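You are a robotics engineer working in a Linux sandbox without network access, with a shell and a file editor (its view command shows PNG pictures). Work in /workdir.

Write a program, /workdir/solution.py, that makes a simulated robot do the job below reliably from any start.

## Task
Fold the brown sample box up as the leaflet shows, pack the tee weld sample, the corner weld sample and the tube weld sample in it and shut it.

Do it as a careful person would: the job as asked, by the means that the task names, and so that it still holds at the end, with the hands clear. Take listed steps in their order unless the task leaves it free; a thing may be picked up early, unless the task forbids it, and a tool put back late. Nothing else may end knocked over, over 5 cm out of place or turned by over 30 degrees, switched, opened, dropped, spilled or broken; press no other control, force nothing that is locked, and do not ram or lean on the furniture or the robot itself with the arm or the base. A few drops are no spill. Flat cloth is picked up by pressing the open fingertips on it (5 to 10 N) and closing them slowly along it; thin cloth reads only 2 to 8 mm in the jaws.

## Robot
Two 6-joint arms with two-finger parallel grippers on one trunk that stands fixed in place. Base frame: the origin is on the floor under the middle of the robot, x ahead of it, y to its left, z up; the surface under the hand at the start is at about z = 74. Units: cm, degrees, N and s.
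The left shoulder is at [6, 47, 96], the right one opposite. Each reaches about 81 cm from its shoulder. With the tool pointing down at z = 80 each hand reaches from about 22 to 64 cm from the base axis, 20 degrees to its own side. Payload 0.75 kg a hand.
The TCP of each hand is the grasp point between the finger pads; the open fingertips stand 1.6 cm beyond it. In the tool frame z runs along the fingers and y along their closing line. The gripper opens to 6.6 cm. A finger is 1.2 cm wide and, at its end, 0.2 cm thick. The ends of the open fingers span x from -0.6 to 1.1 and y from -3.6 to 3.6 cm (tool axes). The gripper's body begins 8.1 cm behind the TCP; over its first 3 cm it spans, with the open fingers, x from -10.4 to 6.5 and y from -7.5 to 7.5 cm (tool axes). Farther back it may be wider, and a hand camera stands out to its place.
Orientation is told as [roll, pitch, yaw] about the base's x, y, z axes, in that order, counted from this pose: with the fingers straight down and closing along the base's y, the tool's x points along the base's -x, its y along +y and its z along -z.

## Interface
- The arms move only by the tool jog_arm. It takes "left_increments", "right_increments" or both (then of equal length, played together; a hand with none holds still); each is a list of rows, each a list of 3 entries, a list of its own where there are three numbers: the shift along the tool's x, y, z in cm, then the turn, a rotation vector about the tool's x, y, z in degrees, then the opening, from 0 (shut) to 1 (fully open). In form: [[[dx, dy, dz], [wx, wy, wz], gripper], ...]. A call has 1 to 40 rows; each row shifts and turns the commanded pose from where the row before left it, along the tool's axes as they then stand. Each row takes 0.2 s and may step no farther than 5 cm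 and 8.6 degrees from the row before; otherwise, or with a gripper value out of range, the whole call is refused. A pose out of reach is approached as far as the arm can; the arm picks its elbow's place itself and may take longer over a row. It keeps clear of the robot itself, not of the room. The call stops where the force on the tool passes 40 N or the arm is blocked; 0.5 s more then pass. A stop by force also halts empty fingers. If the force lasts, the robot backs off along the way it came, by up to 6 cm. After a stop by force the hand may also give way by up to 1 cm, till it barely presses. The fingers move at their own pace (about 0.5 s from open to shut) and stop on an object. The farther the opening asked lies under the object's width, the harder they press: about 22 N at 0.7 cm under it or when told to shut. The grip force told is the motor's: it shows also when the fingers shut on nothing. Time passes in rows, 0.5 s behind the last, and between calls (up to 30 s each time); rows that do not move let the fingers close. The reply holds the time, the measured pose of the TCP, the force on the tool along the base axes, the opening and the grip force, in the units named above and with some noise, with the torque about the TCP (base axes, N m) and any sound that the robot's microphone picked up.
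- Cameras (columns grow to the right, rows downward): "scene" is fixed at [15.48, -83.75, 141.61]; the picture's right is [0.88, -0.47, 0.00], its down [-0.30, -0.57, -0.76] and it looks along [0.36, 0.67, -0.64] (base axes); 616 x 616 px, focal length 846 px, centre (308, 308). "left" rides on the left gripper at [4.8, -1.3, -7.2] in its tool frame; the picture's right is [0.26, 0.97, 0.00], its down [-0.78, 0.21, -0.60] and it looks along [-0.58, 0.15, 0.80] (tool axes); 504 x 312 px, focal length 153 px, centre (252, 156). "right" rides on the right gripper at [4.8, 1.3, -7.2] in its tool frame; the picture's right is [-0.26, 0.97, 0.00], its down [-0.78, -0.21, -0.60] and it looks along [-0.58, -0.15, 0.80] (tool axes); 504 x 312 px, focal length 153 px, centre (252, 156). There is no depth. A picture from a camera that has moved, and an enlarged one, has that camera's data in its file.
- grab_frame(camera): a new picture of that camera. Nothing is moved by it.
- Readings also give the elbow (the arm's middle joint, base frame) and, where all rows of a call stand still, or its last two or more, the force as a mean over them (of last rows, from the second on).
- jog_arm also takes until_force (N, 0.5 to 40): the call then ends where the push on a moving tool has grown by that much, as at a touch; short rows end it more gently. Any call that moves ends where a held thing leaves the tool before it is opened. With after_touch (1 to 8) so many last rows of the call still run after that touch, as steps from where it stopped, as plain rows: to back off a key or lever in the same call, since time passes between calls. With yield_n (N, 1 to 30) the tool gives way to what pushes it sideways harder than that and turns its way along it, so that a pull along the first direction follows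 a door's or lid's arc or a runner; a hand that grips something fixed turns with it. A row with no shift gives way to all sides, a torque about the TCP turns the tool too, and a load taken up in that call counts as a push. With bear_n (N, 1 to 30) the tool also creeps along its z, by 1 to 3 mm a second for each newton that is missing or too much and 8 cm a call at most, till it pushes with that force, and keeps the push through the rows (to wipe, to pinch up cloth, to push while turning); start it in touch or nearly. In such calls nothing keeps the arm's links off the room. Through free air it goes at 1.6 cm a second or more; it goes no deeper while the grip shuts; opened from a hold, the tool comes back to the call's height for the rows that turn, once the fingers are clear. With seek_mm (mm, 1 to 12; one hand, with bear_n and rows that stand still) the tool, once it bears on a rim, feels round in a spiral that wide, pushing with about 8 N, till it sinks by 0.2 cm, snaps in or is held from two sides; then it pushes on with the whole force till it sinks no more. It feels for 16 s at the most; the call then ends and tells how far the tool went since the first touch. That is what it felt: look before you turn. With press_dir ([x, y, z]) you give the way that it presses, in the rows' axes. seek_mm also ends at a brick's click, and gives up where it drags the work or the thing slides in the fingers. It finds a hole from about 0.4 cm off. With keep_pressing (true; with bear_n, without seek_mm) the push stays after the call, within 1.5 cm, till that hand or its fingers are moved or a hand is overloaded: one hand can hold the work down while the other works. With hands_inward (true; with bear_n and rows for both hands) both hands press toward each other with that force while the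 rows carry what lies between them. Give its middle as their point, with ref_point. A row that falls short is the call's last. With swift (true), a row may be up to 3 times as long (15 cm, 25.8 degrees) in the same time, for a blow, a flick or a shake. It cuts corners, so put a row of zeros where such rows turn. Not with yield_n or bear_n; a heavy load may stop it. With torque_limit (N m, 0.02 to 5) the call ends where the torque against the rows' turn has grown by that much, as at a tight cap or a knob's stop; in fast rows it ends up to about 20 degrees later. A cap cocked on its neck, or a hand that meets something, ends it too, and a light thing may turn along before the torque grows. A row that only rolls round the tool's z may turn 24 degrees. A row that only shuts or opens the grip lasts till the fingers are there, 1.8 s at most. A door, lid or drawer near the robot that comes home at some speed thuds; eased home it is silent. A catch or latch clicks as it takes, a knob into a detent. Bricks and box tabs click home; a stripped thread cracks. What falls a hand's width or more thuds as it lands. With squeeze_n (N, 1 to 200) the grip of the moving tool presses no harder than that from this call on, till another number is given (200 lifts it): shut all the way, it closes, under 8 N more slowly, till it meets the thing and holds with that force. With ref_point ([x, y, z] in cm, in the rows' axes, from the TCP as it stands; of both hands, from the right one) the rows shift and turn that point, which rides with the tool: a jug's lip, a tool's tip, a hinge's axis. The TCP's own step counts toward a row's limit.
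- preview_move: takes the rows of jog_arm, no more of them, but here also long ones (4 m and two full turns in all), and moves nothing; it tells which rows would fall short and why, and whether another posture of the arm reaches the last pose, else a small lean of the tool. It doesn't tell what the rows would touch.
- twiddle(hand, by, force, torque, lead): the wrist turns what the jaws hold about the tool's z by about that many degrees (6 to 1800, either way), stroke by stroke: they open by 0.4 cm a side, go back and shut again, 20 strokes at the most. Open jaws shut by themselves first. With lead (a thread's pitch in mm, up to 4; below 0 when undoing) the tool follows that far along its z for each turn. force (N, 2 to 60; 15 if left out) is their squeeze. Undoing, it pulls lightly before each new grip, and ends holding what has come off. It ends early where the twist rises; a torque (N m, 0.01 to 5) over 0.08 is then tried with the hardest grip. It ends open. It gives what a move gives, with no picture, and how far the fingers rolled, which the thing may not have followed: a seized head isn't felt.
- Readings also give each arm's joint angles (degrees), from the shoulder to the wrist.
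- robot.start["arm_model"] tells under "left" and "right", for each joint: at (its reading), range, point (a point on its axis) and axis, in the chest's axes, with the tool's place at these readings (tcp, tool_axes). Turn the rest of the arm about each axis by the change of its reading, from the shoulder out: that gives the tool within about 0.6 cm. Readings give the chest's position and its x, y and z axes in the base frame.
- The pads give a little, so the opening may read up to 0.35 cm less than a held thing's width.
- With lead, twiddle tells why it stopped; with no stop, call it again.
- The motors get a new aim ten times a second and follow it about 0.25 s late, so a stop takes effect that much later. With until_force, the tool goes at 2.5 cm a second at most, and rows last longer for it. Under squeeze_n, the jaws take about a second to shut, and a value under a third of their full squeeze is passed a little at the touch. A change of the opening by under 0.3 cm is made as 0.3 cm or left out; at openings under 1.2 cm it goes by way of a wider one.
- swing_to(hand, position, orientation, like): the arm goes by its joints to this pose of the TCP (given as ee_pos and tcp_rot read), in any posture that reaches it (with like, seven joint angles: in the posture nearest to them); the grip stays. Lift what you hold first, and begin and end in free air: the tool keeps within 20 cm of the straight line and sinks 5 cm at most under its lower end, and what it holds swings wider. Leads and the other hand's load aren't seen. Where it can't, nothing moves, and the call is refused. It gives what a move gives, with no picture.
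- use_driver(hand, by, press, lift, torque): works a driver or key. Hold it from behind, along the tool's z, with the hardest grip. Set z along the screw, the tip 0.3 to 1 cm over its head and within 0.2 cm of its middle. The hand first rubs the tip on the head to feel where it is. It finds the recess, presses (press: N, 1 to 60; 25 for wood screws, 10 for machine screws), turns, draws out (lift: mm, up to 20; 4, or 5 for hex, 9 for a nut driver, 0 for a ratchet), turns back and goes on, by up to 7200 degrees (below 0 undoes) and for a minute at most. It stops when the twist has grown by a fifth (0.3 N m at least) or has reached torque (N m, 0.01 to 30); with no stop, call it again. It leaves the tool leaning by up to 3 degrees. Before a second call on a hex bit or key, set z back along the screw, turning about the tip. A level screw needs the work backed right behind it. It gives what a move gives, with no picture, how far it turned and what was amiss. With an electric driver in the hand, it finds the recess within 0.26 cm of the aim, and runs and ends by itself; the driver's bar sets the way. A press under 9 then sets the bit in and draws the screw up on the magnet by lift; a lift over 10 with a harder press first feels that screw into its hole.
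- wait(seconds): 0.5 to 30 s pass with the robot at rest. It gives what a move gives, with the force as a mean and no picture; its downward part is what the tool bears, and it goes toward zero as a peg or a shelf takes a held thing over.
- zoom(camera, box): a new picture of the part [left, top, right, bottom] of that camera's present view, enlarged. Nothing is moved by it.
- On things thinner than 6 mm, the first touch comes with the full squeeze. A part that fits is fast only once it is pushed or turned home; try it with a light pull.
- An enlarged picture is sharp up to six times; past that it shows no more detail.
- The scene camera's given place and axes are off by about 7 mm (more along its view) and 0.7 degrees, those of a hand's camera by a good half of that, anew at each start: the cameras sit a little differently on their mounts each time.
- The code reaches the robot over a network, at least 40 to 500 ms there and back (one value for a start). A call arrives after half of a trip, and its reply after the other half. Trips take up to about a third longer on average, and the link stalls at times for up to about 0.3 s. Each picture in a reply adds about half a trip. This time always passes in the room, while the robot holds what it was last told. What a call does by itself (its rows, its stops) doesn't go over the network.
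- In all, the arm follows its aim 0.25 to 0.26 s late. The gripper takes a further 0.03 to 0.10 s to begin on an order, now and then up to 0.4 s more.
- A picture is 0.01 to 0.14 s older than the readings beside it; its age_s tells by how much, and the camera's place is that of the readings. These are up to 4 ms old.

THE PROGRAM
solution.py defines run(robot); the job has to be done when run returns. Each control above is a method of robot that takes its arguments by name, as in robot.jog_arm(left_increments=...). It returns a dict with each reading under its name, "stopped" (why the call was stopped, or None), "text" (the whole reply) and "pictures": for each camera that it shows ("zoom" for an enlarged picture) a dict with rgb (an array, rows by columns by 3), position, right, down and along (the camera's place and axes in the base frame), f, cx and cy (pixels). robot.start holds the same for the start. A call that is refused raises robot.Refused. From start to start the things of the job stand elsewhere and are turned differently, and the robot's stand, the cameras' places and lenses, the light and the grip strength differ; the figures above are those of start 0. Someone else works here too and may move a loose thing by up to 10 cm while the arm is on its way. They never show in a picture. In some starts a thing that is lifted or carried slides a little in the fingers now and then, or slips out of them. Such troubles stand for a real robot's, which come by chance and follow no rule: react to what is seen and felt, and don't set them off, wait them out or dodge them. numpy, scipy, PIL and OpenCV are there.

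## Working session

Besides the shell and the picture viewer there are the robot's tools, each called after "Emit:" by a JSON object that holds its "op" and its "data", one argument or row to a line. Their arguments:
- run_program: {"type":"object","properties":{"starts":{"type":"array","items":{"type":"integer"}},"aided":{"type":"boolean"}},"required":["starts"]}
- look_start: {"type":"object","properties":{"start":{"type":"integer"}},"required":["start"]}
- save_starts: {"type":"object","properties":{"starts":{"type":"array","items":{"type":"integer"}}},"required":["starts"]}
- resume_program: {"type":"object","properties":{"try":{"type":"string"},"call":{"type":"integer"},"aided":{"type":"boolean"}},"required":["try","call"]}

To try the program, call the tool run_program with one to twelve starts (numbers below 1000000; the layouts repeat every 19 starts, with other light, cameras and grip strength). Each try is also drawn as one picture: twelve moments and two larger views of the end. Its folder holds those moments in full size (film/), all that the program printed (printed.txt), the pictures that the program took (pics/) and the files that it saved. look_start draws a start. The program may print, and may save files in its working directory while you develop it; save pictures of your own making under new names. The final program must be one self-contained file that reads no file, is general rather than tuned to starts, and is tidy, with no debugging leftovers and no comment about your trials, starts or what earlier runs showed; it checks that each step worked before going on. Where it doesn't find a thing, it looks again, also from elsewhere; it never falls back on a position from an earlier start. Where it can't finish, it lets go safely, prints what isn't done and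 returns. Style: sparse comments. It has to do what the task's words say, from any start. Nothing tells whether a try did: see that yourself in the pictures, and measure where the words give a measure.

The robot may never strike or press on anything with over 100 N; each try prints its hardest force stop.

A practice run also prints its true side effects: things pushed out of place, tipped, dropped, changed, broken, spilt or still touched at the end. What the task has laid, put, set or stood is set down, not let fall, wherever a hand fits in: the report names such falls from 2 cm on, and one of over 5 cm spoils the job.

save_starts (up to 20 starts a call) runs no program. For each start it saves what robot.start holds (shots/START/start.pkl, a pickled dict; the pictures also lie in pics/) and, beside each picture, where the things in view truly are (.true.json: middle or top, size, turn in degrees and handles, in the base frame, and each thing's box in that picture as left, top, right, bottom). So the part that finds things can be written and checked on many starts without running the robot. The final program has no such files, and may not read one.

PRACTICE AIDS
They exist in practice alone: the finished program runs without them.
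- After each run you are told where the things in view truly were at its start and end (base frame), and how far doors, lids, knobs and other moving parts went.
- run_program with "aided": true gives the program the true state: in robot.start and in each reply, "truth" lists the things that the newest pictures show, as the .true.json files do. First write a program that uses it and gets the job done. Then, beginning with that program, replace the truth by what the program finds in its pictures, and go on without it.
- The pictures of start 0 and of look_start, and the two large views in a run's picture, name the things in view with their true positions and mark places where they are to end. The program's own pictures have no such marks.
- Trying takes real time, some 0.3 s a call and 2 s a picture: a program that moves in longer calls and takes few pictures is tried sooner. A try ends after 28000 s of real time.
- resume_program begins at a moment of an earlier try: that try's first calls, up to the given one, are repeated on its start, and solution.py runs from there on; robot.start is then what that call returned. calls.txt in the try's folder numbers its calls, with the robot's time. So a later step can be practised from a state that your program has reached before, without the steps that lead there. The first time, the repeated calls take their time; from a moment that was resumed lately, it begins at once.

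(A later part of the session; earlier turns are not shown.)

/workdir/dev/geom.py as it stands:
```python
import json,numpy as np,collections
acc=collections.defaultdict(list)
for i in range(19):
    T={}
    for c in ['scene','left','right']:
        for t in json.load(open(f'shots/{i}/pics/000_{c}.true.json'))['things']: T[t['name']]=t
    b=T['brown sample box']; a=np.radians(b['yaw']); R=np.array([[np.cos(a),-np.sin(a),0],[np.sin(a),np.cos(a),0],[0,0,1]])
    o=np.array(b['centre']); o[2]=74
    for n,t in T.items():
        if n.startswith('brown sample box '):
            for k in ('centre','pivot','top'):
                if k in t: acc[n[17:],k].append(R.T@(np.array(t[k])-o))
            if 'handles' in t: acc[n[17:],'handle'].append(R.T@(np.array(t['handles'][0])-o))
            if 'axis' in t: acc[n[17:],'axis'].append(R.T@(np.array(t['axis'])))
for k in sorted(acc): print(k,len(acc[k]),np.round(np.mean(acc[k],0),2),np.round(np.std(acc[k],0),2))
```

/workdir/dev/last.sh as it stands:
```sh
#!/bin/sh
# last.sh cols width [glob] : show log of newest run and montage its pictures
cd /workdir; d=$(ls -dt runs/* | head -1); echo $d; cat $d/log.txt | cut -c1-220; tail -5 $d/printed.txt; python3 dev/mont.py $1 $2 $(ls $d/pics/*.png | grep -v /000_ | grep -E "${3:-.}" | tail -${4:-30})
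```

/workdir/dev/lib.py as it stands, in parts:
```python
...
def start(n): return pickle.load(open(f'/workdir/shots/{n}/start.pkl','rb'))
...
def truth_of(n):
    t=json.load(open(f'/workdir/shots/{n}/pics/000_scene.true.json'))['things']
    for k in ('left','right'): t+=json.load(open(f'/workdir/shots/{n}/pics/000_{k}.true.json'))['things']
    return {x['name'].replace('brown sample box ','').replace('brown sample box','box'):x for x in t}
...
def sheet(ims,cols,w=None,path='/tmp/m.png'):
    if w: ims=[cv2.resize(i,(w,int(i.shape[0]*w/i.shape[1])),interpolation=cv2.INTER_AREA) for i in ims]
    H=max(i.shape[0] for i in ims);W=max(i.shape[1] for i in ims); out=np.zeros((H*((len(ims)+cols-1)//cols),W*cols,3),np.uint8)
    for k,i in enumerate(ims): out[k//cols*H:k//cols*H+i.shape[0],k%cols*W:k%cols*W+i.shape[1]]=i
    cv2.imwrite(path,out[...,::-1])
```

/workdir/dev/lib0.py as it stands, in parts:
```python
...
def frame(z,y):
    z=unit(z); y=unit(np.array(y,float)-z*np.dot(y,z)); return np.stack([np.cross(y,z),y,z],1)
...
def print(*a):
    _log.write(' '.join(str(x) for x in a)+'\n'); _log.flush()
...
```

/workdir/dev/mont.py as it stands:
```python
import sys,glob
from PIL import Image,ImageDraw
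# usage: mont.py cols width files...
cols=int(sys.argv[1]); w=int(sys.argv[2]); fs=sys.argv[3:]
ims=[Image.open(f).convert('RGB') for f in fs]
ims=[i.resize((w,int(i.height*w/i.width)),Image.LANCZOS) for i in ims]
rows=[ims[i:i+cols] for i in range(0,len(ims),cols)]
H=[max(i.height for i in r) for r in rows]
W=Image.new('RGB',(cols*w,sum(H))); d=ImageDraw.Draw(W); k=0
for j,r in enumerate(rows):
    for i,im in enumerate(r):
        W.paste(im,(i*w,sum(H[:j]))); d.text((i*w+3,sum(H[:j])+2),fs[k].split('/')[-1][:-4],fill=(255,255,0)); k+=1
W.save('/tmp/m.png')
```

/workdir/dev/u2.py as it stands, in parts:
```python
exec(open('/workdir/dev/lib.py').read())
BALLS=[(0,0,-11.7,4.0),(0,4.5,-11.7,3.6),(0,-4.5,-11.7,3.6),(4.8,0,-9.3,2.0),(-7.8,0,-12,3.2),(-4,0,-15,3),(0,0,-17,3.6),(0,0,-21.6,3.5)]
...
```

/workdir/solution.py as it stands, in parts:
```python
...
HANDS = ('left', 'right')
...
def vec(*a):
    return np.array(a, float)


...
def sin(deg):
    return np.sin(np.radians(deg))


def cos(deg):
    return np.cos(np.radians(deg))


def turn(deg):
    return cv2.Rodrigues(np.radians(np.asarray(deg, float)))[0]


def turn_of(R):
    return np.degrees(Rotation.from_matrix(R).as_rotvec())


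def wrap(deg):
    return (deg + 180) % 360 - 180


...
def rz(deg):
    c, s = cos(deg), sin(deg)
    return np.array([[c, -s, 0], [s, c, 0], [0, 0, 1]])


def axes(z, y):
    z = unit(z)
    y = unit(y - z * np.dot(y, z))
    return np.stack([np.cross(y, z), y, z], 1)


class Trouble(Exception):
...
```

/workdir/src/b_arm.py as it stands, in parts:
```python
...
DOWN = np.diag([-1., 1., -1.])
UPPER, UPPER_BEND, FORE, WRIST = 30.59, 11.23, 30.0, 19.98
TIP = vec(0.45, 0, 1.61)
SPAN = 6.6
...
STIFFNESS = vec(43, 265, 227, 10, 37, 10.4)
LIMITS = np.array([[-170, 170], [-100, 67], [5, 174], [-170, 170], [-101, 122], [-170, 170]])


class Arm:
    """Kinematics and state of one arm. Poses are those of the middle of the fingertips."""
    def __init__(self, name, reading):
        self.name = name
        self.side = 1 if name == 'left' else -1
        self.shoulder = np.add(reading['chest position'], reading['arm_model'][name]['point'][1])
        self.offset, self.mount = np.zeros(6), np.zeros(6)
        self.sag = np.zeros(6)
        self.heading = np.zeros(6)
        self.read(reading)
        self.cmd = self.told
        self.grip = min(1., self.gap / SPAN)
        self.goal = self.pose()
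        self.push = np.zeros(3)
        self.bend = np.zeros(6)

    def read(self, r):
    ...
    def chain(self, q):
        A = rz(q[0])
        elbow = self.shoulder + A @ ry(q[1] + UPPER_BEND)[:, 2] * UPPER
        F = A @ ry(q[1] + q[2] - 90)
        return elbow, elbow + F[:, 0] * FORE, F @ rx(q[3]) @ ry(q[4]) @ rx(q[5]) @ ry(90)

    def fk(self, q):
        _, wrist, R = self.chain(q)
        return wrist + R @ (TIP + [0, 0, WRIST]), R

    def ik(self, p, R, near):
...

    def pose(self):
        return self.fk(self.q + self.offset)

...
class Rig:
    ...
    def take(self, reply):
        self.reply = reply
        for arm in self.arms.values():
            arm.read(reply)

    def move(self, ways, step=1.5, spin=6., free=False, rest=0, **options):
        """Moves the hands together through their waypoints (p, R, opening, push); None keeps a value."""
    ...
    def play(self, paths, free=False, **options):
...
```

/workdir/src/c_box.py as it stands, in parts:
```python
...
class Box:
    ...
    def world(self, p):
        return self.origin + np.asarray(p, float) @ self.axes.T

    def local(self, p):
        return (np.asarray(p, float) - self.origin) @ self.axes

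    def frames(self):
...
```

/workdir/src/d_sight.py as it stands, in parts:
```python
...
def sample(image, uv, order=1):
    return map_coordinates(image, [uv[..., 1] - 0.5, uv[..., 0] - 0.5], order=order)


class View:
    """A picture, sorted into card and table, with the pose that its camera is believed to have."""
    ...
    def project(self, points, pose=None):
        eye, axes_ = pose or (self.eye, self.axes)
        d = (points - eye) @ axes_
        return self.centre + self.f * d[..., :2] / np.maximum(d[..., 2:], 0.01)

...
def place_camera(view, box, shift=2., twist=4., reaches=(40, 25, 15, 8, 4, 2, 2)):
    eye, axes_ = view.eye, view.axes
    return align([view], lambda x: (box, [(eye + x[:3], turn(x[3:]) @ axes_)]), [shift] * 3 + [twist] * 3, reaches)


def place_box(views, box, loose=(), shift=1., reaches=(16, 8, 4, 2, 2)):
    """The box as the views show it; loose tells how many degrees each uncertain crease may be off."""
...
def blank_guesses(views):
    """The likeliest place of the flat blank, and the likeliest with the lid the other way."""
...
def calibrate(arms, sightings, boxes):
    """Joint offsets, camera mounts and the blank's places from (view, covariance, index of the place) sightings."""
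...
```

View /tmp/m.png

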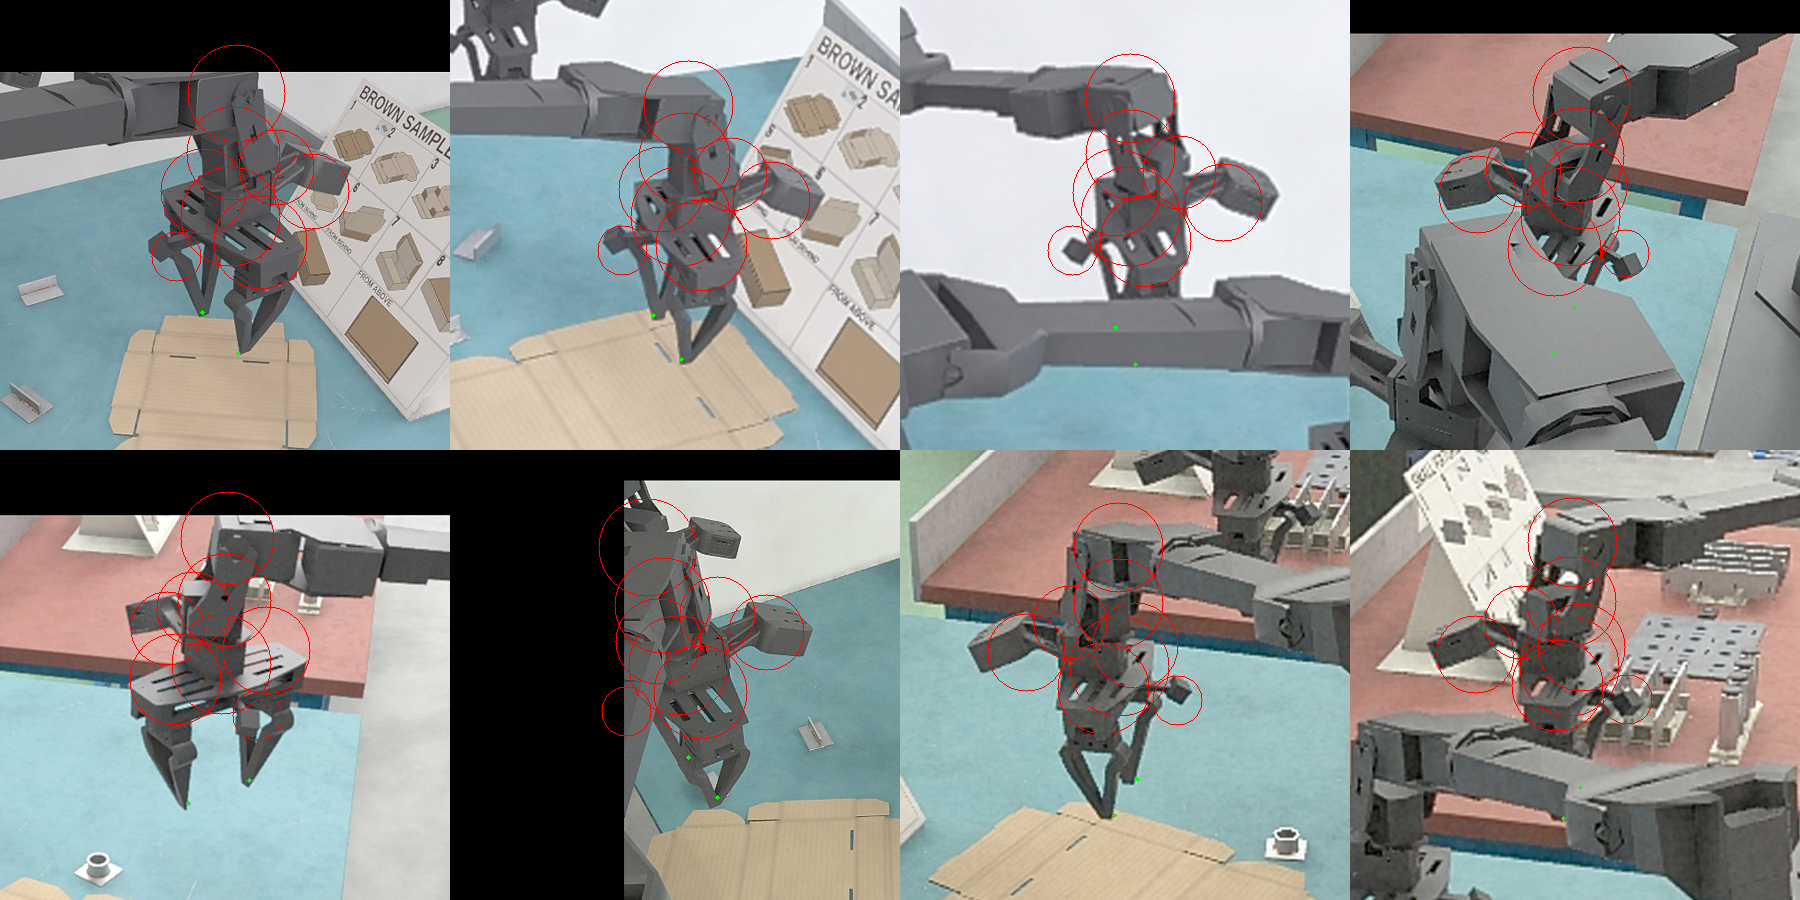

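```bash
cd /workdir && python3 - <<'EOF'
import re
s=open('src/b_arm.py').read()
s=s.replace("""LIMITS = np.array([[-170, 170], [-100, 67], [5, 174], [-170, 170], [-101, 122], [-170, 170]])
""","""LIMITS = np.array([[-170, 170], [-100, 68], [5, 174], [-170, 170], [5, 123], [-171, 171]])
HAND_BALLS = np.array([(-0.45, 0, -11.7, 3.8), (-0.45, 4.8, -11.7, 3.3), (-0.45, -4.8, -11.7, 3.3), (4.5, 0, -9.4, 2.0),
                       (-8.7, 0, -13.2, 3.2), (-4.5, 0, -15, 2.5), (-0.45, 0, -17, 3.6), (-0.45, 0, -21.6, 3.6)])
FINGER_BALLS = np.array([(0, 0, -1.2, 0.8), (0, 0.2, -3.2, 1.5), (-0.2, 0.6, -6.2, 2.5)])
""")
s=s.replace("""    def pose(self):
""","""    def solve(self, p, R):
        \"\"\"The joint angles for a pose with the wrist bent the usual way, or None.\"\"\"
        q = self.ik(p, R, vec(0, 0, 0, 0, 400, 0))
        if q is not None:
            q = wrap(q)
            if q[4] < 0:
                q[3:] = wrap(q[3] + 180), -q[4], wrap(q[5] + 180)
        return q

    def ease(self, q):
        \"\"\"How many degrees a posture stays away from the joints' ends and from a stretched arm or wrist.\"\"\"
        return -99 if q is None else min((q - LIMITS[:, 0]).min(), (LIMITS[:, 1] - q).min(), q[2] - 25, q[4] - 12)

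    def balls(self, q, grip):
        elbow, wrist, R = self.chain(q)
        half = FINGER_BALLS + [0, grip * SPAN / 2, 0, 0]
        hand = np.r_[half, half * [1, -1, 1, 1], HAND_BALLS]
        hand[:, :3] = wrist + (hand[:, :3] + TIP + [0, 0, WRIST]) @ R.T
        return np.r_[hand, [(*(wrist + (elbow - wrist) * t), 4.5) for t in (0.25, 0.5, 0.75, 1)]]

    def pose(self):
""")
open('src/b_arm.py','w').write(s)
EOF
cat > src/e_job.py <<'EOF'
# ---------------------------------------------------------------- moving about and looking

OTHER = {'left': 'right', 'right': 'left'}


def tool(facing, lean=0., towards=0.):
    """Fingers down with the hand's camera on the side `facing`, the hand then leant over `towards`; both are bearings."""
    return turn(vec(-sin(towards), cos(towards), 0) * lean) @ rz(facing + 180) @ DOWN


def apart(a, b):
    return (np.linalg.norm(a[:, None, :3] - b[:, :3], axis=-1) - a[:, 3:] - b[:, 3]).min()


class Bench:
    def __init__(self, robot):
        self.robot, self.rig = robot, Rig(robot)
        self.box = None
        self.leaflet = np.zeros((0, 4))

    def room(self, balls):
        """Clearance of an arm's balls from the table, the robot's stand and the leaflet."""
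        body = balls[6:]
        stand = np.hypot(np.maximum(body[:, 0] - 17.5, 0), np.maximum(body[:, 2] - 83.5, 0)) - body[:, 3]
        return min((body[:, 2] - body[:, 3]).min() - TABLE, stand.min(), apart(balls, self.leaflet) if len(self.leaflet) else 99)

    def card_balls(self):
        if self.box is None:
            return np.array([(40, 0, TABLE, 0.)])
        points = np.concatenate([PANELS[name].rim[::4] @ R.T + t for name, (R, t) in self.box.frames().items()])
        return np.c_[points, np.full(len(points), 0.3)]

    def route(self, arm, p, R, grip, rise):
        """Joint angles along a way that goes up, across by the joints, and down."""
        def climb(p, R, near):
            top = max(p[2], TABLE + rise)
            return [arm.ik(vec(*p[:2], z), R, near) for z in np.linspace(p[2], top, int(np.ceil((top - p[2]) / 2.5)) + 1)]

        end = arm.solve(p, R)
        if end is None:
            raise Trouble('the %s hand cannot reach %s' % (arm.name, np.round(p)))
        up, down = climb(*arm.goal, arm.q + arm.offset), climb(p, R, end)[::-1]
        if any(q is None for q in up + down):
            return None
        a, b = up[-1], down[0]
        poses = [arm.fk(a + (b - a) * t) for t in np.linspace(0, 1, 9)]
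        n = max(max(np.linalg.norm(P - p_) / 3.6, np.linalg.norm(turn_of(R_.T @ Q)) / 7.3) for (p_, R_), (P, Q) in zip(poses, poses[1:]))
        return up[1:-1] + [a + (b - a) * t for t in np.linspace(0, 1, int(np.ceil(8 * n)) + 2)] + down[1:]

    def travel(self, **goals):
        """Takes hands through free air to (p, R, opening), given in the base frame."""
        card, best = self.card_balls(), None
        for rise in (0, 7, 10, 13, 17, 22, 27):
            routes = {h: self.route(self.rig[h], *goal, rise) for h, goal in goals.items()}
            if None in routes.values():
                continue
            for delay in [dict.fromkeys(routes, 0)] + [{h: 0, OTHER[h]: len(routes[h])} for h in routes if len(routes) > 1]:
                count = max(delay[h] + len(routes[h]) for h in routes)
                steps = {h: [route[min(max(i - delay[h], 0), len(route) - 1)] for i in range(count)] for h, route in routes.items()}
                gaps = []
                for i in range(count):
                    balls = {h: self.rig[h].balls(steps[h][i], goals[h][2]) if h in goals else
                             self.rig[h].balls(self.rig[h].q + self.rig[h].offset, self.rig[h].grip) for h in HANDS}
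                    gaps.append([apart(*balls.values()) - 1] + [gap for h in goals for gap in (
                        self.room(balls[h]) - 1, apart(balls[h], card) - 1, balls[h][0, 2] - TABLE - 5)])
                gaps = np.array(gaps)
                worst = (gaps - np.minimum(np.minimum(gaps[0], gaps[-1]), 0.5)).min()
                if best is None or worst > best[0] + 0.1:
                    best = (worst, steps)
            if best[0] > -0.3:
                break
        if best is None or best[0] < -2:
            raise Trouble('there is no free way for the hands')
        if best[0] < -0.3:
            note('tight way', best[0])
        paths = {h: [(*self.rig[h].fk(q), goals[h][2], np.zeros(3)) for q in steps] for h, steps in best[1].items()}
        if not self.rig.play(paths, free=True):
            raise Trouble('a hand met something on its way')

    def view(self, hand):
        reply = self.robot.grab_frame(camera=hand)
        self.rig.take(reply)
        arm = self.rig[hand]
        view = View(reply['pictures'][hand], arm)
        view.eye, view.axes = view.pose(arm.mount, arm.offset)
        return view

    def sight(self, view, box, **options):
        x, cover, matched, missed = place_camera(view, box, **options)
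        return cover if matched > 50 and missed < 0.1 * matched else None

    def find_blank(self, views):
        scores = []
        for box in blank_guesses(views):
            score = 0
            for view in views:
                pose = (view.eye, view.axes)
                _, _, matched, missed = place_camera(view, box)
                view.eye, view.axes = pose
                score += matched - 2 * missed
            scores.append((score, box))
        score, box = max(scores, key=lambda s: s[0])
        return box if score > 100 else None

    def survey(self):
        """Looks at the flat blank from several sides, which also tells how the arms and cameras truly sit."""
        centre, sightings = self.box.world((0, 4.4, 0)), []
        for facing, lean, towards, out, height in ((90, 0, 0, 15, 17), (30, 25, 100, 16, 11), (150, 25, 20, 15, 11),
                                                   (100, 30, 170, 15, 9), (80, 15, 80, 14, 8)):
            goals = {}
            for h, arm in self.rig.arms.items():
                p = centre + vec(0.3 * out * cos(facing), arm.side * out * 0.8, height)
                goals[h] = (p, tool(arm.side * facing, lean, arm.side * towards), 1)
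            self.travel(**goals)
            for h in HANDS:
                view = self.view(h)
                cover = self.sight(view, self.box)
                note(h, 'sighted' if cover is not None else 'lost')
                if cover is not None:
                    sightings.append((view, cover, 0))
        self.box, = calibrate(self.rig.arms, sightings, [self.box])
        for arm in self.rig.arms.values():
            arm.goal = arm.pose()

    def go(self, step=1.5, spin=6., free=False, rest=0, options={}, **ways):
        """Moves hands through waypoints (p, R, opening, push) given in the box's axes; None keeps a value."""
        B = self.box.axes
        maps = (self.box.world, lambda R: B @ R, float, lambda f: B @ vec(*f))
        ways = {h: [[None if v is None else f(v) for v, f in zip(point, maps)] for point in (way if isinstance(way, list) else [way])]
                for h, way in ways.items()}
        return self.rig.move(ways, step, spin, free, rest, **options)

    def hover(self, **goals):
        self.travel(**{h: (self.box.world(p), self.box.axes @ R, grip) for h, (p, R, grip) in goals.items()})

    def tip(self, hand):
        return self.box.local(self.rig[hand].pose()[0])

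    def relook(self, hands, loose=()):
        views = [self.view(h) for h in hands]
        box, matched, missed = place_box(views, self.box, loose)
        note('relook', hands, box.place - self.box.place, matched, missed, {k: round(box.angles[k]) for k in dict(loose)})
        self.box = box


EOF
cat > dev/dbg.py <<'EOF'
import pickle, base64, zlib
np.set_printoptions(precision=2,suppress=True,linewidth=200)
_log=open('log.txt','w')
def note(*a):
    _log.write(' '.join(str(round(float(x),2)) if isinstance(x,(float,np.floating)) else str(x) for x in a)+'\n'); _log.flush()
def tparse(r):
    t=r.get('truth',[]); t=t['things'] if isinstance(t,dict) else t
    return {x['name'].replace('brown sample box ','').replace('brown sample box','box'):x for x in t}
SHORT={'left side':'ls','right side':'rs','left front ear':'lfe','right front ear':'rfe','left back ear':'lbe','right back ear':'rbe','front wall':'fw','wall top':'wt','inner wall':'iw','back wall':'bw','lid':'lid','left lid wing':'lw','right lid wing':'rw','lid flap':'fl'}
def angs(T): return ' '.join(f"{s}={T[k]['now']:.0f}" for k,s in SHORT.items() if k in T and abs(T[k]['now'])>.5)+(f" box={T['box']['centre']} yaw {T['box']['yaw']} tilt {T['box']['tilt']}" if 'box' in T else '')
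class Spy:
    def __init__(s,robot,n=0): s._r=robot; s.n=n; s.start=robot.start; s.Refused=robot.Refused; s.clock=0
    def __getattr__(s,k):
        f=getattr(s._r,k)
        def g(**kw):
            r=f(**kw); s.n+=1; s.clock=r.get('clock',s.clock)
            for l in r['text'].split('\n'):
                if any(w in l.lower() for w in ('click','thud','sound','heard','crack')): note('  SOUND',l[:150])
            return r
        return g
_scene={}
def snap(j,p=(0,0,2),half=16,tag=''):
    v=_scene['v']; P=j.box.world(p); u,w=v.project(P); s=half*v.f/((P-v.eye)@v.axes[:,2])
    s=min(s,307); u=np.clip(u,s,616-s); w=np.clip(w,s,616-s)
    T=tparse(j.robot.zoom(camera='scene',box=[int(u-s),int(w-s),int(u+s),int(w+s)])); note('SNAP',j.robot.n,f't={j.robot.clock}',tag,angs(T)); return T
def where(j,*hs):
    note('  ',*[f"{h[0]} {j.tip(h)} want {j.box.local(j.rig[h].goal[0])} F {j.box.axes.T@j.rig[h].force} g {j.rig[h].gap}" for h in hs or HANDS])
def _plain(o):
    if isinstance(o,dict): return {k:_plain(v) for k,v in o.items()}
    if isinstance(o,list): return [_plain(v) for v in o]
    if type(o).__name__ in ('Box','Arm','Sample'): return ('@',type(o).__name__,_plain(o.__dict__))
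    return o
def _rich(o):
    if isinstance(o,dict): return {k:_rich(v) for k,v in o.items()}
    if isinstance(o,list): return [_rich(v) for v in o]
    if isinstance(o,tuple) and len(o)==3 and isinstance(o[0],str) and o[0]=='@':
        x=globals()[o[1]].__new__(globals()[o[1]]); x.__dict__.update(_rich(o[2])); return x
    return o
def save(j,name):
    d={k:v for k,v in j.__dict__.items() if k not in('robot','rig','sightings')}
    pickle.dump(dict(job=_plain(d),arms=_plain(j.rig.arms),n=j.robot.n,scene=_scene['pic']),open(f'ck_{name}.pkl','wb')); note('CHECKPOINT',name,'call',j.robot.n,'t',j.robot.clock)
def begin(robot,cls):
    if STATE is None:
        j=cls(Spy(robot)); _scene['pic']={**robot.start['pictures']['scene'],'rgb':np.zeros((4,4,3),np.uint8)}
    else:
        d=pickle.loads(zlib.decompress(base64.b64decode(STATE))); j=cls.__new__(cls); j.__dict__.update(_rich(d['job'])); j.robot=Spy(robot,d['n'])
        j.rig=Rig.__new__(Rig); j.rig.robot=j.robot; j.rig.arms=_rich(d['arms']); j.rig.take(robot.start); _scene['pic']=d['scene']
    _scene['v']=View(_scene['pic'])
    return j
EOF
cat > dev/mk.sh <<'EOF'
#!/bin/sh
# mk.sh FILE [checkpoint.pkl]
cd /workdir; cat src/*.py dev/dbg.py "$1" > solution.py
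python3 - "$2" >> solution.py <<'EOP'
import sys,base64,zlib,pickle
if sys.argv[1]:
    b=open(sys.argv[1],'rb').read(); print('STATE=%r'%base64.b64encode(zlib.compress(b)).decode()); print('resume at call',pickle.loads(b)['n'],file=sys.stderr)
else: print('STATE=None')
EOP
python3 -m py_compile solution.py
EOF
cat > dev/f1.py <<'EOF'
def run(robot):
    j=begin(robot,Bench); S=robot.start
    j.box=j.find_blank([View(S['pictures']['scene'])]+[View(S['pictures'][h],j.rig[h]) for h in HANDS]); note(j.box.place)
    j.survey(); note(j.box.place); snap(j); save(j,'survey')
EOF
dev/mk.sh dev/f1.py
cat > dev/fake.py <<'EOF'
# kinematic stand-in for the robot: checks paths offline
class Fake:
    class Refused(Exception): pass
    def __init__(s,S):
        s.start=S; s.arms={h:Arm(h,S) for h in HANDS}; s.cmd={h:a.told for h,a in s.arms.items()}; s.q={h:a.q for h,a in s.arms.items()}; s.g={h:1. for h in HANDS}; s.clock=0; s.log=[]
    def reply(s):
        r=dict(s.start,clock=round(s.clock,1),stopped=None,text='')
        for h,a in s.arms.items():
            p,R=s.cmd[h]; q=s.q[h]; k=-a.side
            r[h+'_ee_pos']=list(p); r[h+'_tcp_rot']=Rotation.from_matrix(R@DOWN.T).as_euler('xyz',degrees=True); r[h+'_joint angles']=[k*q[0],q[1],0,q[2],k*q[3],q[4],k*q[5]]; r[h+'_finger_gap']=6.6*s.g[h]
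        return r
    def jog_arm(s,**kw):
        rows={h:kw[h+'_increments'] for h in HANDS if h+'_increments' in kw}; n=len(next(iter(rows.values()))); assert all(len(r)==n for r in rows.values()) and 0<n<=40
        for i in range(n):
            for h in rows:
                d,w,g=rows[h][i]; assert np.linalg.norm(d)<=5 and np.linalg.norm(w)<=8.6 and 0<=g<=1,(d,w,g)
                p,R=s.cmd[h]; s.cmd[h]=(p+R@d,R@turn(w)); s.g[h]=g; a=s.arms[h]; q=a.ik(s.cmd[h][0]+s.cmd[h][1]@TIP,s.cmd[h][1],s.q[h]); assert q is not None; s.q[h]=q
            B={h:s.arms[h].balls(s.q[h],s.g[h]) for h in HANDS}
            s.log.append((s.clock+.2*i,apart(*B.values()),*[s.arms[h].ease(s.q[h]) for h in HANDS],*[(B[h][6:,2]-B[h][6:,3]).min()-74 for h in HANDS]))
        s.clock+=.2*n+.7; return s.reply()
    def grab_frame(s,camera): return s.reply()
    def zoom(s,**k): return s.reply()
    def wait(s,seconds): s.clock+=seconds; return s.reply()
    def report(s,tag=''):
        if s.log: L=np.array(s.log); print(f'{tag:14s} t={s.clock:.0f} apart/easeL/easeR/lowL/lowR',L.min(0)[1:].round(1)); s.log=[]
EOF
cat > dev/u3.py <<'EOF'
exec(open('/workdir/dev/lib.py').read()); exec(open('/workdir/dev/fake.py').read())
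for n in range(19):
    F=Fake(start(n)); j=Bench(F); T=truth_of(n)['box']; j.box=Box([*T['centre'][:2],T['yaw']])
    j.view=lambda h:None; j.sight=lambda *a:None; note=lambda *a:None
    try: j.survey()
    except Trouble as e: print(e)
    except Exception as e: pass
    F.report(str(n))
EOF
python3 dev/u3.py
```

```text
the left hand cannot reach [ 49. -14.  91.]
1              t=18 apart/easeL/easeR/lowL/lowR [-0.1 11.1 -0.4 13.5 13.2]
2              t=18 apart/easeL/easeR/lowL/lowR [-0.  20.9 17.1 13.3 13.3]
3              t=18 apart/easeL/easeR/lowL/lowR [-0.1 13.7 15.5 13.5 13.2]
4              t=18 apart/easeL/easeR/lowL/lowR [-0.1 17.5 16.6 13.3 13.3]
the right hand cannot reach [50. -2. 91.]
6              t=18 apart/easeL/easeR/lowL/lowR [ 0.2 14.6 15.9 13.4 13.3]
7              t=18 apart/easeL/easeR/lowL/lowR [ 0.2 22.1 22.7 13.3 13.3]
8              t=18 apart/easeL/easeR/lowL/lowR [-0.1 22.8 22.4 13.3 13.3]
the left hand cannot reach [40. -8. 91.]
the right hand cannot reach [45.  3. 91.]
the right hand cannot reach [41.  1. 91.]
12             t=18 apart/easeL/easeR/lowL/lowR [-0.1 24.1 20.7 13.3 13.3]
the left hand cannot reach [42.  1. 91.]
14             t=18 apart/easeL/easeR/lowL/lowR [-0.2 22.7 23.9 13.4 13.4]
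the left hand cannot reach [45. -1. 91.]
16             t=18 apart/easeL/easeR/lowL/lowR [ 0.2 20.5 24.9 13.3 13.3]
17             t=18 apart/easeL/easeR/lowL/lowR [-0.  15.7  8.1 13.3 13.2]
the right hand cannot reach [48.  2. 91.]
```

Emit:
{"op": "run_program", "data": {
  "starts": [6],
  "aided": true
}}

```text
start 6: the program crashed; ended at 6 s after 2 calls; force stops 0; side effects: none; picture: runs/022_start6/film.png
truly, at the start (base frame, cm): brown sample box middle [38.4, 4.3, 74.1], turned -46.0 degrees; tee weld sample middle [28.0, 19.1, 75.0], turned 24.0 degrees; brown sample box inside top [38.5, 4.4, 74.3], turned -46.0 degrees; corner weld sample middle [24.0, 27.9, 75.0], turned 164.0 degrees; tube weld sample middle [53.9, -16.9, 75.0], turned 83.0 degrees; brown sample box wall top middle [31.3, -2.6, 74.1], turned to -0.0 degrees (shut 90.0, open 0.0); brown sample box front wall middle [32.9, -1.0, 74.1], turned to -0.0 degrees (shut 90.0, open 0.0); brown sample box inner wall middle [29.7, -4.2, 74.1], turned to 0.0 degrees (shut 90.0, open 0.0); brown sample box right front ear middle [40.5, -9.1, 74.1], turned to -0.0 degrees (shut 90.0, open 0.0); brown sample box right side middle [46.1, -3.8, 74.1], turned to 0.0 degrees (shut 90.0, open 0.0); brown sample box left front ear middle [25.1, 6.9, 74.1], turned to -0.0 degrees (shut 90.0, open 0.0); brown sample box left back ear middle [36.2, 17.5, 74.1], turned to 0.0 degrees (shut 90.0, open 0.0); brown sample box left lid wing middle [42.2, 21.9, 74.1], turned to 0.0 degrees (shut 90.0, open 0.0); brown sample box back wall middle [43.9, 9.5, 74.1], turned to -0.0 degrees (shut 90.0, open 0.0); brown sample box left side middle [30.7, 12.3, 74.1], turned to 0.0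 degrees (shut 90.0, open 0.0); brown sample box right back ear middle [51.5, 1.5, 74.1], turned to 0.0 degrees (shut 90.0, open 0.0)
truly, at the end (base frame, cm): brown sample box middle [38.4, 4.3, 74.1], turned -46.0 degrees; tee weld sample middle [28.0, 19.1, 75.0], turned 24.0 degrees; brown sample box inside top [38.5, 4.4, 74.3], turned -46.0 degrees; corner weld sample middle [24.0, 27.9, 75.0], turned 164.0 degrees; tube weld sample middle [53.9, -16.9, 75.0], turned 83.0 degrees; brown sample box left lid wing middle [42.2, 21.9, 74.1], turned to 0.0 degrees (shut 90.0, open 0.0); brown sample box right side middle [46.1, -3.8, 74.1], turned to 0.0 degrees (shut 90.0, open 0.0); brown sample box right front ear middle [40.5, -9.1, 74.1], turned to -0.0 degrees (shut 90.0, open 0.0); brown sample box left back ear middle [36.2, 17.5, 74.1], turned to 0.0 degrees (shut 90.0, open 0.0); brown sample box front wall middle [32.9, -1.0, 74.1], turned to -0.0 degrees (shut 90.0, open 0.0); brown sample box wall top middle [31.3, -2.6, 74.1], turned to -0.0 degrees (shut 90.0, open 0.0); brown sample box lid middle [49.0, 14.5, 74.1], turned to -0.0 degrees (shut 90.0, open 0.0); brown sample box right back ear middle [51.5, 1.5, 74.1], turned to 0.0 degrees (shut 90.0, open 0.0); brown sample box inner wall middle [29.7, -4.2, 74.1], turned to 0.0 degrees (shut 90.0, open 0.0); brown sample box back wall middle [43.9, 9.5, 74.1], turned to -0.0 degrees (shut 90.0, open 0.0); brown sample box lid flap middle [53.8, 19.1, 74.1], turned to 0.0 degrees (shut 90.0, open 0.0)
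truly, parts that move: brown sample box wall top turns from 90 (shut) to 0 (open) degrees: -0 at the start, -0 to -0 on the way, -0 at the end; brown sample box front wall turns from 90 (shut) to 0 (open) degrees: -0 at the start, -0 to -0 on the way, -0 at the end; brown sample box inner wall turns from 90 (shut) to 0 (open) degrees: 0 at the start, 0 to 0 on the way, 0 at the end; brown sample box right front ear turns from 90 (shut) to 0 (open) degrees: -0 at the start, -0 to -0 on the way, -0 at the end; brown sample box right side turns from 90 (shut) to 0 (open) degrees: 0 at the start, 0 to 0 on the way, 0 at the end; brown sample box left front ear turns from 90 (shut) to 0 (open) degrees: -0 at the start, -0 to -0 on the way, -0 at the end; brown sample box left back ear turns from 90 (shut) to 0 (open) degrees: 0 at the start, 0 to 0 on the way, 0 at the end; brown sample box left lid wing turns from 90 (shut) to 0 (open) degrees: 0 at the start, 0 to 0 on the way, 0 at the end
Traceback (most recent call last):
  File "solution.py", line 764, in run
    j.survey(); note(j.box.place); snap(j); save(j,'survey')
    ~~~~~~~~^^
  File "solution.py", line 682, in survey
    view = self.view(h)
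  File "solution.py", line 648, in view
    self.rig.take(reply)
    ~~~~~~~~~~~~~^^^^^^^
  File "solution.py", line 203, in take
    arm.read(reply)
    ~~~~~~~~^^^^^^^
  File "solution.py", line 97, in read
    a, s = r[self.name + '_joint angles'], -self.side
           ~^^^^^^^^^^^^^^^^^^^^^^^^^^^^^
KeyError: 'left_joint angles'
```

```bash
cd /workdir && dev/last.sh 4 450; cat $(ls -dt runs/* | head -1)/calls.txt | cut -c1-100
```

```text
runs/022_start6
[ 37.5   6.  -48. ]
    ~~~~~~~~^^^^^^^
  File "solution.py", line 97, in read
    a, s = r[self.name + '_joint angles'], -self.side
           ~^^^^^^^^^^^^^^^^^^^^^^^^^^^^^
KeyError: 'left_joint angles'
1 5.7 s jog_arm
2 5.9 s grab_frame
```

View /tmp/m.png

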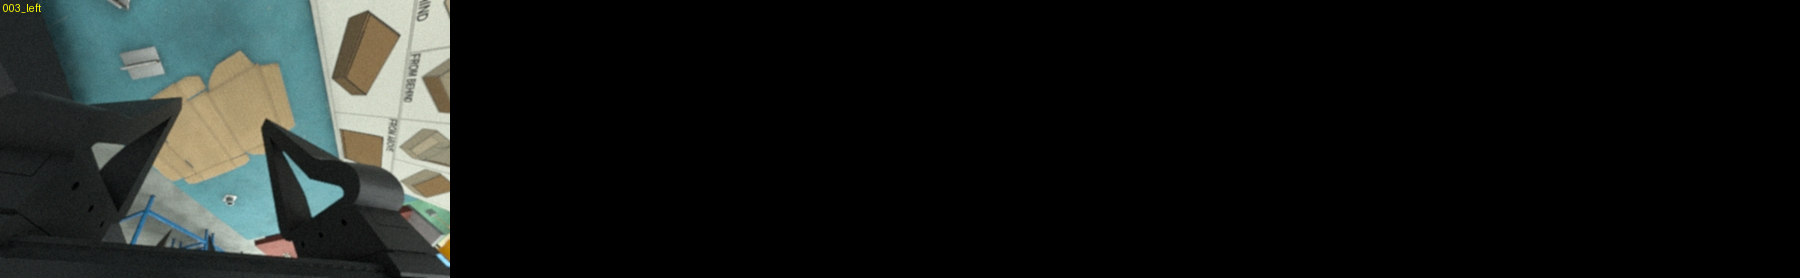

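```bash
cd /workdir && python3 - <<'EOF'
s=open('src/e_job.py').read()
s=s.replace("""        reply = self.robot.grab_frame(camera=hand)
        self.rig.take(reply)
        arm = self.rig[hand]
        view = View(reply['pictures'][hand], arm)
""","""        arm = self.rig[hand]
        view = View(self.robot.grab_frame(camera=hand)['pictures'][hand], arm)
""")
a=s.index("    def survey(self):"); b=s.index("    def go(self")
s=s[:a]+'''    def outlooks(self, hand, count):
        """Postures from which a hand's camera sees much of the blank, unlike each other and in a short round."""
        arm, rng, found = self.rig[hand], np.random.default_rng(0), []
        rim = self.box.world(np.concatenate([PANELS[name].corners for name in PANELS if name != 'base']))
        for _ in range(1500):
            R = tool(rng.uniform(-110, 110) + 90 * arm.side, rng.uniform(0, 35), rng.uniform(0, 360))
            p = self.box.world((0, 4, rng.uniform(8, 18))) + rz(90 * arm.side + rng.uniform(-70, 70))[:, 0] * rng.uniform(0, 26)
            q = arm.solve(p, R)
            if arm.ease(q) > 10 and self.room(arm.balls(q, 1)) > 3:
                d = (rim - p - R @ arm.camera[0]) @ R @ arm.camera[1]
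                u, v = (d[:, :2] / np.maximum(d[:, 2:], 0.1)).T
                seen = (np.abs(u) < 1.55) & (v > -0.97) & ((v < -0.3) | (np.abs(u) < 0.3) & (v < 0.5))
                found.append(((seen / np.maximum(np.linalg.norm(d, axis=1), 22)).sum(), q, p, R))
        found = sorted(found, key=lambda f: -f[0])[:max(len(found) // 4, count)]
        if not found:
            raise Trouble('the %s hand cannot look at the blank' % hand)
        chosen = found[:1]
        while len(chosen) < count:
            chosen.append(max(found, key=lambda f: min(np.linalg.norm((f[1] - c[1]) * [2, 2, 2, 1, 1, 0.5]) for c in chosen)))
        chosen.sort(key=lambda f: f[1][5])
        if abs(chosen[0][1][5] - arm.q[5]) > abs(chosen[-1][1][5] - arm.q[5]):
            chosen.reverse()
        return [(p, R, 1) for _, _, p, R in chosen]

    def aside(self, hand):
        return vec(30, 33 * self.rig[hand].side, TABLE + 20), tool(90 * self.rig[hand].side), 1

    def survey(self):
        """Looks at the flat blank from several sides, which also tells how the arms and cameras truly sit."""
        sightings = []
        for h in HANDS:
            for i, goal in enumerate(self.outlooks(h, 5)):
                self.travel(**{h: goal}, **({} if i else {OTHER[h]: self.aside(OTHER[h])}))
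                view = self.view(h)
                cover = self.sight(view, self.box)
                note(h, 'sighted' if cover is not None else 'lost')
                if cover is not None:
                    sightings.append((view, cover, 0))
        self.box, = calibrate(self.rig.arms, sightings, [self.box])
        for arm in self.rig.arms.values():
            arm.goal = arm.pose()

'''+s[b:]
open('src/e_job.py','w').write(s)
s=open('src/b_arm.py').read()
s=s.replace("""        self.cmd = self.told
        self.grip""","""        picture, (p, R) = reading['pictures'][name], self.told
        self.camera = ((picture['position'] - p) @ R - TIP, R.T @ np.stack([picture[k] for k in ('right', 'down', 'along')], 1))
        self.cmd = self.told
        self.grip""")
open('src/b_arm.py','w').write(s)
EOF
time python3 dev/u3.py; dev/mk.sh dev/f1.py
```

```text
0              t=38 apart/easeL/easeR/lowL/lowR [ 8.4 10.7 13.5 12.6 15.7]
1              t=34 apart/easeL/easeR/lowL/lowR [13.  12.4  9.7 16.5 13.6]
2              t=36 apart/easeL/easeR/lowL/lowR [14.5 10.6  9.5 14.5 15.3]
3              t=40 apart/easeL/easeR/lowL/lowR [13.9 10.1 11.  14.7 14.6]
4              t=39 apart/easeL/easeR/lowL/lowR [15.9 16.3 18.5 13.2 13.3]
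5              t=32 apart/easeL/easeR/lowL/lowR [ 4.3 10.9 10.1 14.6 13.7]
6              t=33 apart/easeL/easeR/lowL/lowR [12.   9.4 16.5 15.7 15.9]
7              t=34 apart/easeL/easeR/lowL/lowR [11.4 12.4 11.2 14.4 11. ]
8              t=34 apart/easeL/easeR/lowL/lowR [14.9 11.8 10.9 16.1 17.4]
9              t=39 apart/easeL/easeR/lowL/lowR [ 4.   9.6 11.4 14.3 14.2]
10             t=43 apart/easeL/easeR/lowL/lowR [10.7 13.  11.7 12.6 11.2]
11             t=36 apart/easeL/easeR/lowL/lowR [ 8.7 14.2 10.8 14.7 14.6]
12             t=31 apart/easeL/easeR/lowL/lowR [14.4 10.3  9.7 15.9 13. ]
13             t=36 apart/easeL/easeR/lowL/lowR [11.4 12.   9.9 14.3 14.6]
14             t=35 apart/easeL/easeR/lowL/lowR [ 9.1 11.3 14.1 14.5 15.3]
15             t=40 apart/easeL/easeR/lowL/lowR [ 7.3 10.9 13.5 14.  14.6]
16             t=33 apart/easeL/easeR/lowL/lowR [15.8 14.1 10.6 14.3 13.4]
17             t=36 apart/easeL/easeR/lowL/lowR [15.  10.1 10.3 14.3 11.1]
18             t=40 apart/easeL/easeR/lowL/lowR [13.9 12.5 11.8 12.5 13.7]
real	0m15.757s
user	0m15.762s
sys	0m0.109s
```

```bash
cd /workdir && cat > dev/u4.py <<'EOF'
exec(open('/workdir/dev/lib.py').read())
ims=[]
for n in (12,7,8,14):
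    S=start(n); T=truth_of(n)['box']; b=Box([*T['centre'][:2],T['yaw']]); v=View(S['pictures']['scene']); place_camera(v,b,1,1)
    ims.append(cv2.resize(v.rgb.astype(np.uint8),(900,900),interpolation=cv2.INTER_CUBIC))
sheet(ims,2)
EOF
python3 dev/u4.py; grep -n "leaf\|tent" -i dev/geom.py dev/rect.py | head
```

```text
(no output)
```

View /tmp/m.png

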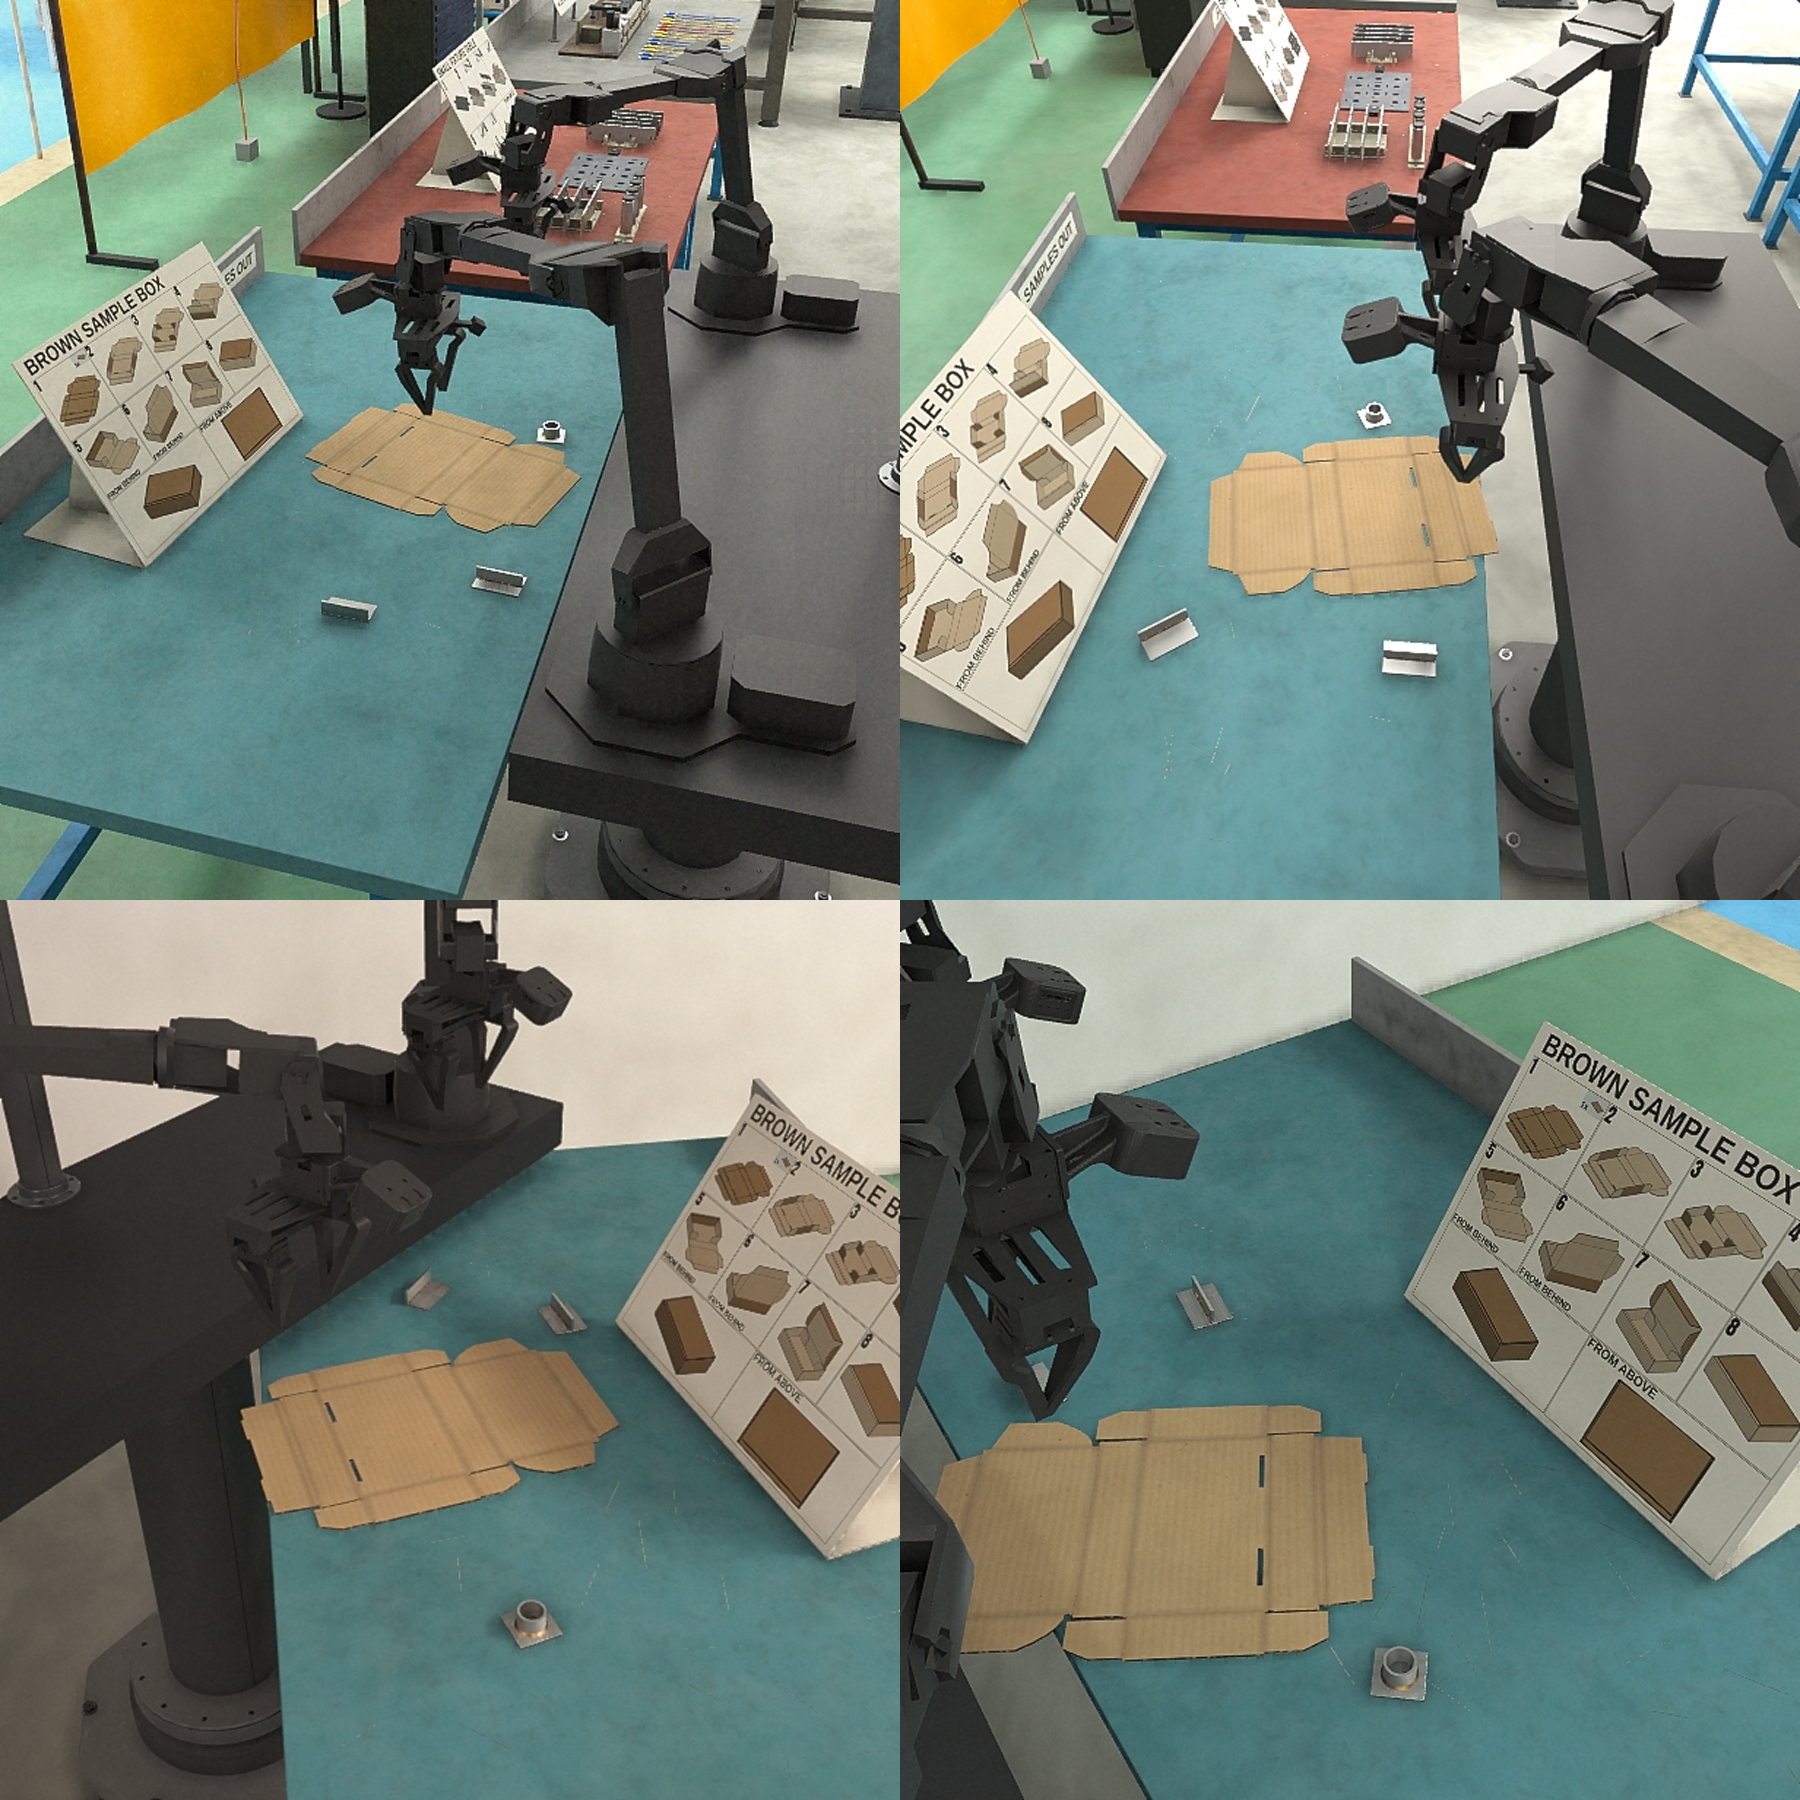

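```bash
cd /workdir && cat > dev/u4.py <<'EOF'
exec(open('/workdir/dev/lib.py').read())
S=start(12); T=truth_of(12)['box']; b=Box([*T['centre'][:2],T['yaw']]); v=View(S['pictures']['scene']); place_camera(v,b,1,1)
uv=np.array([(143,567),(302,418),(203,242),(11,367)])*616/900
def P(x): return vec(x[0],x[1],74.2)+np.array([(-x[3]/2,0,0),(x[3]/2,0,0),(x[3]/2,x[4],x[5]),(-x[3]/2,x[4],x[5])])@rz(x[2]).T
s=least_squares(lambda x:(v.project(P(x))-uv).ravel(),[70,10,-90,42,19,26]); print(s.x,s.fun)
C=P(s.x); u,w=np.meshgrid(np.linspace(0,1,840),np.linspace(1,0,660)); Q=C[0]+u[...,None]*(C[1]-C[0])+w[...,None]*(C[3]-C[0])
im=np.dstack([sample(v.rgb[...,k],v.project(Q)) for k in range(3)]).astype(np.uint8); sheet([im],1)
EOF
python3 dev/u4.py
```

```text
[ 69.33  12.38 -96.68  42.48  14.9   25.81] [-0.19  1.01  0.14 -1.11 -0.21  1.26  0.24 -1.12]
```

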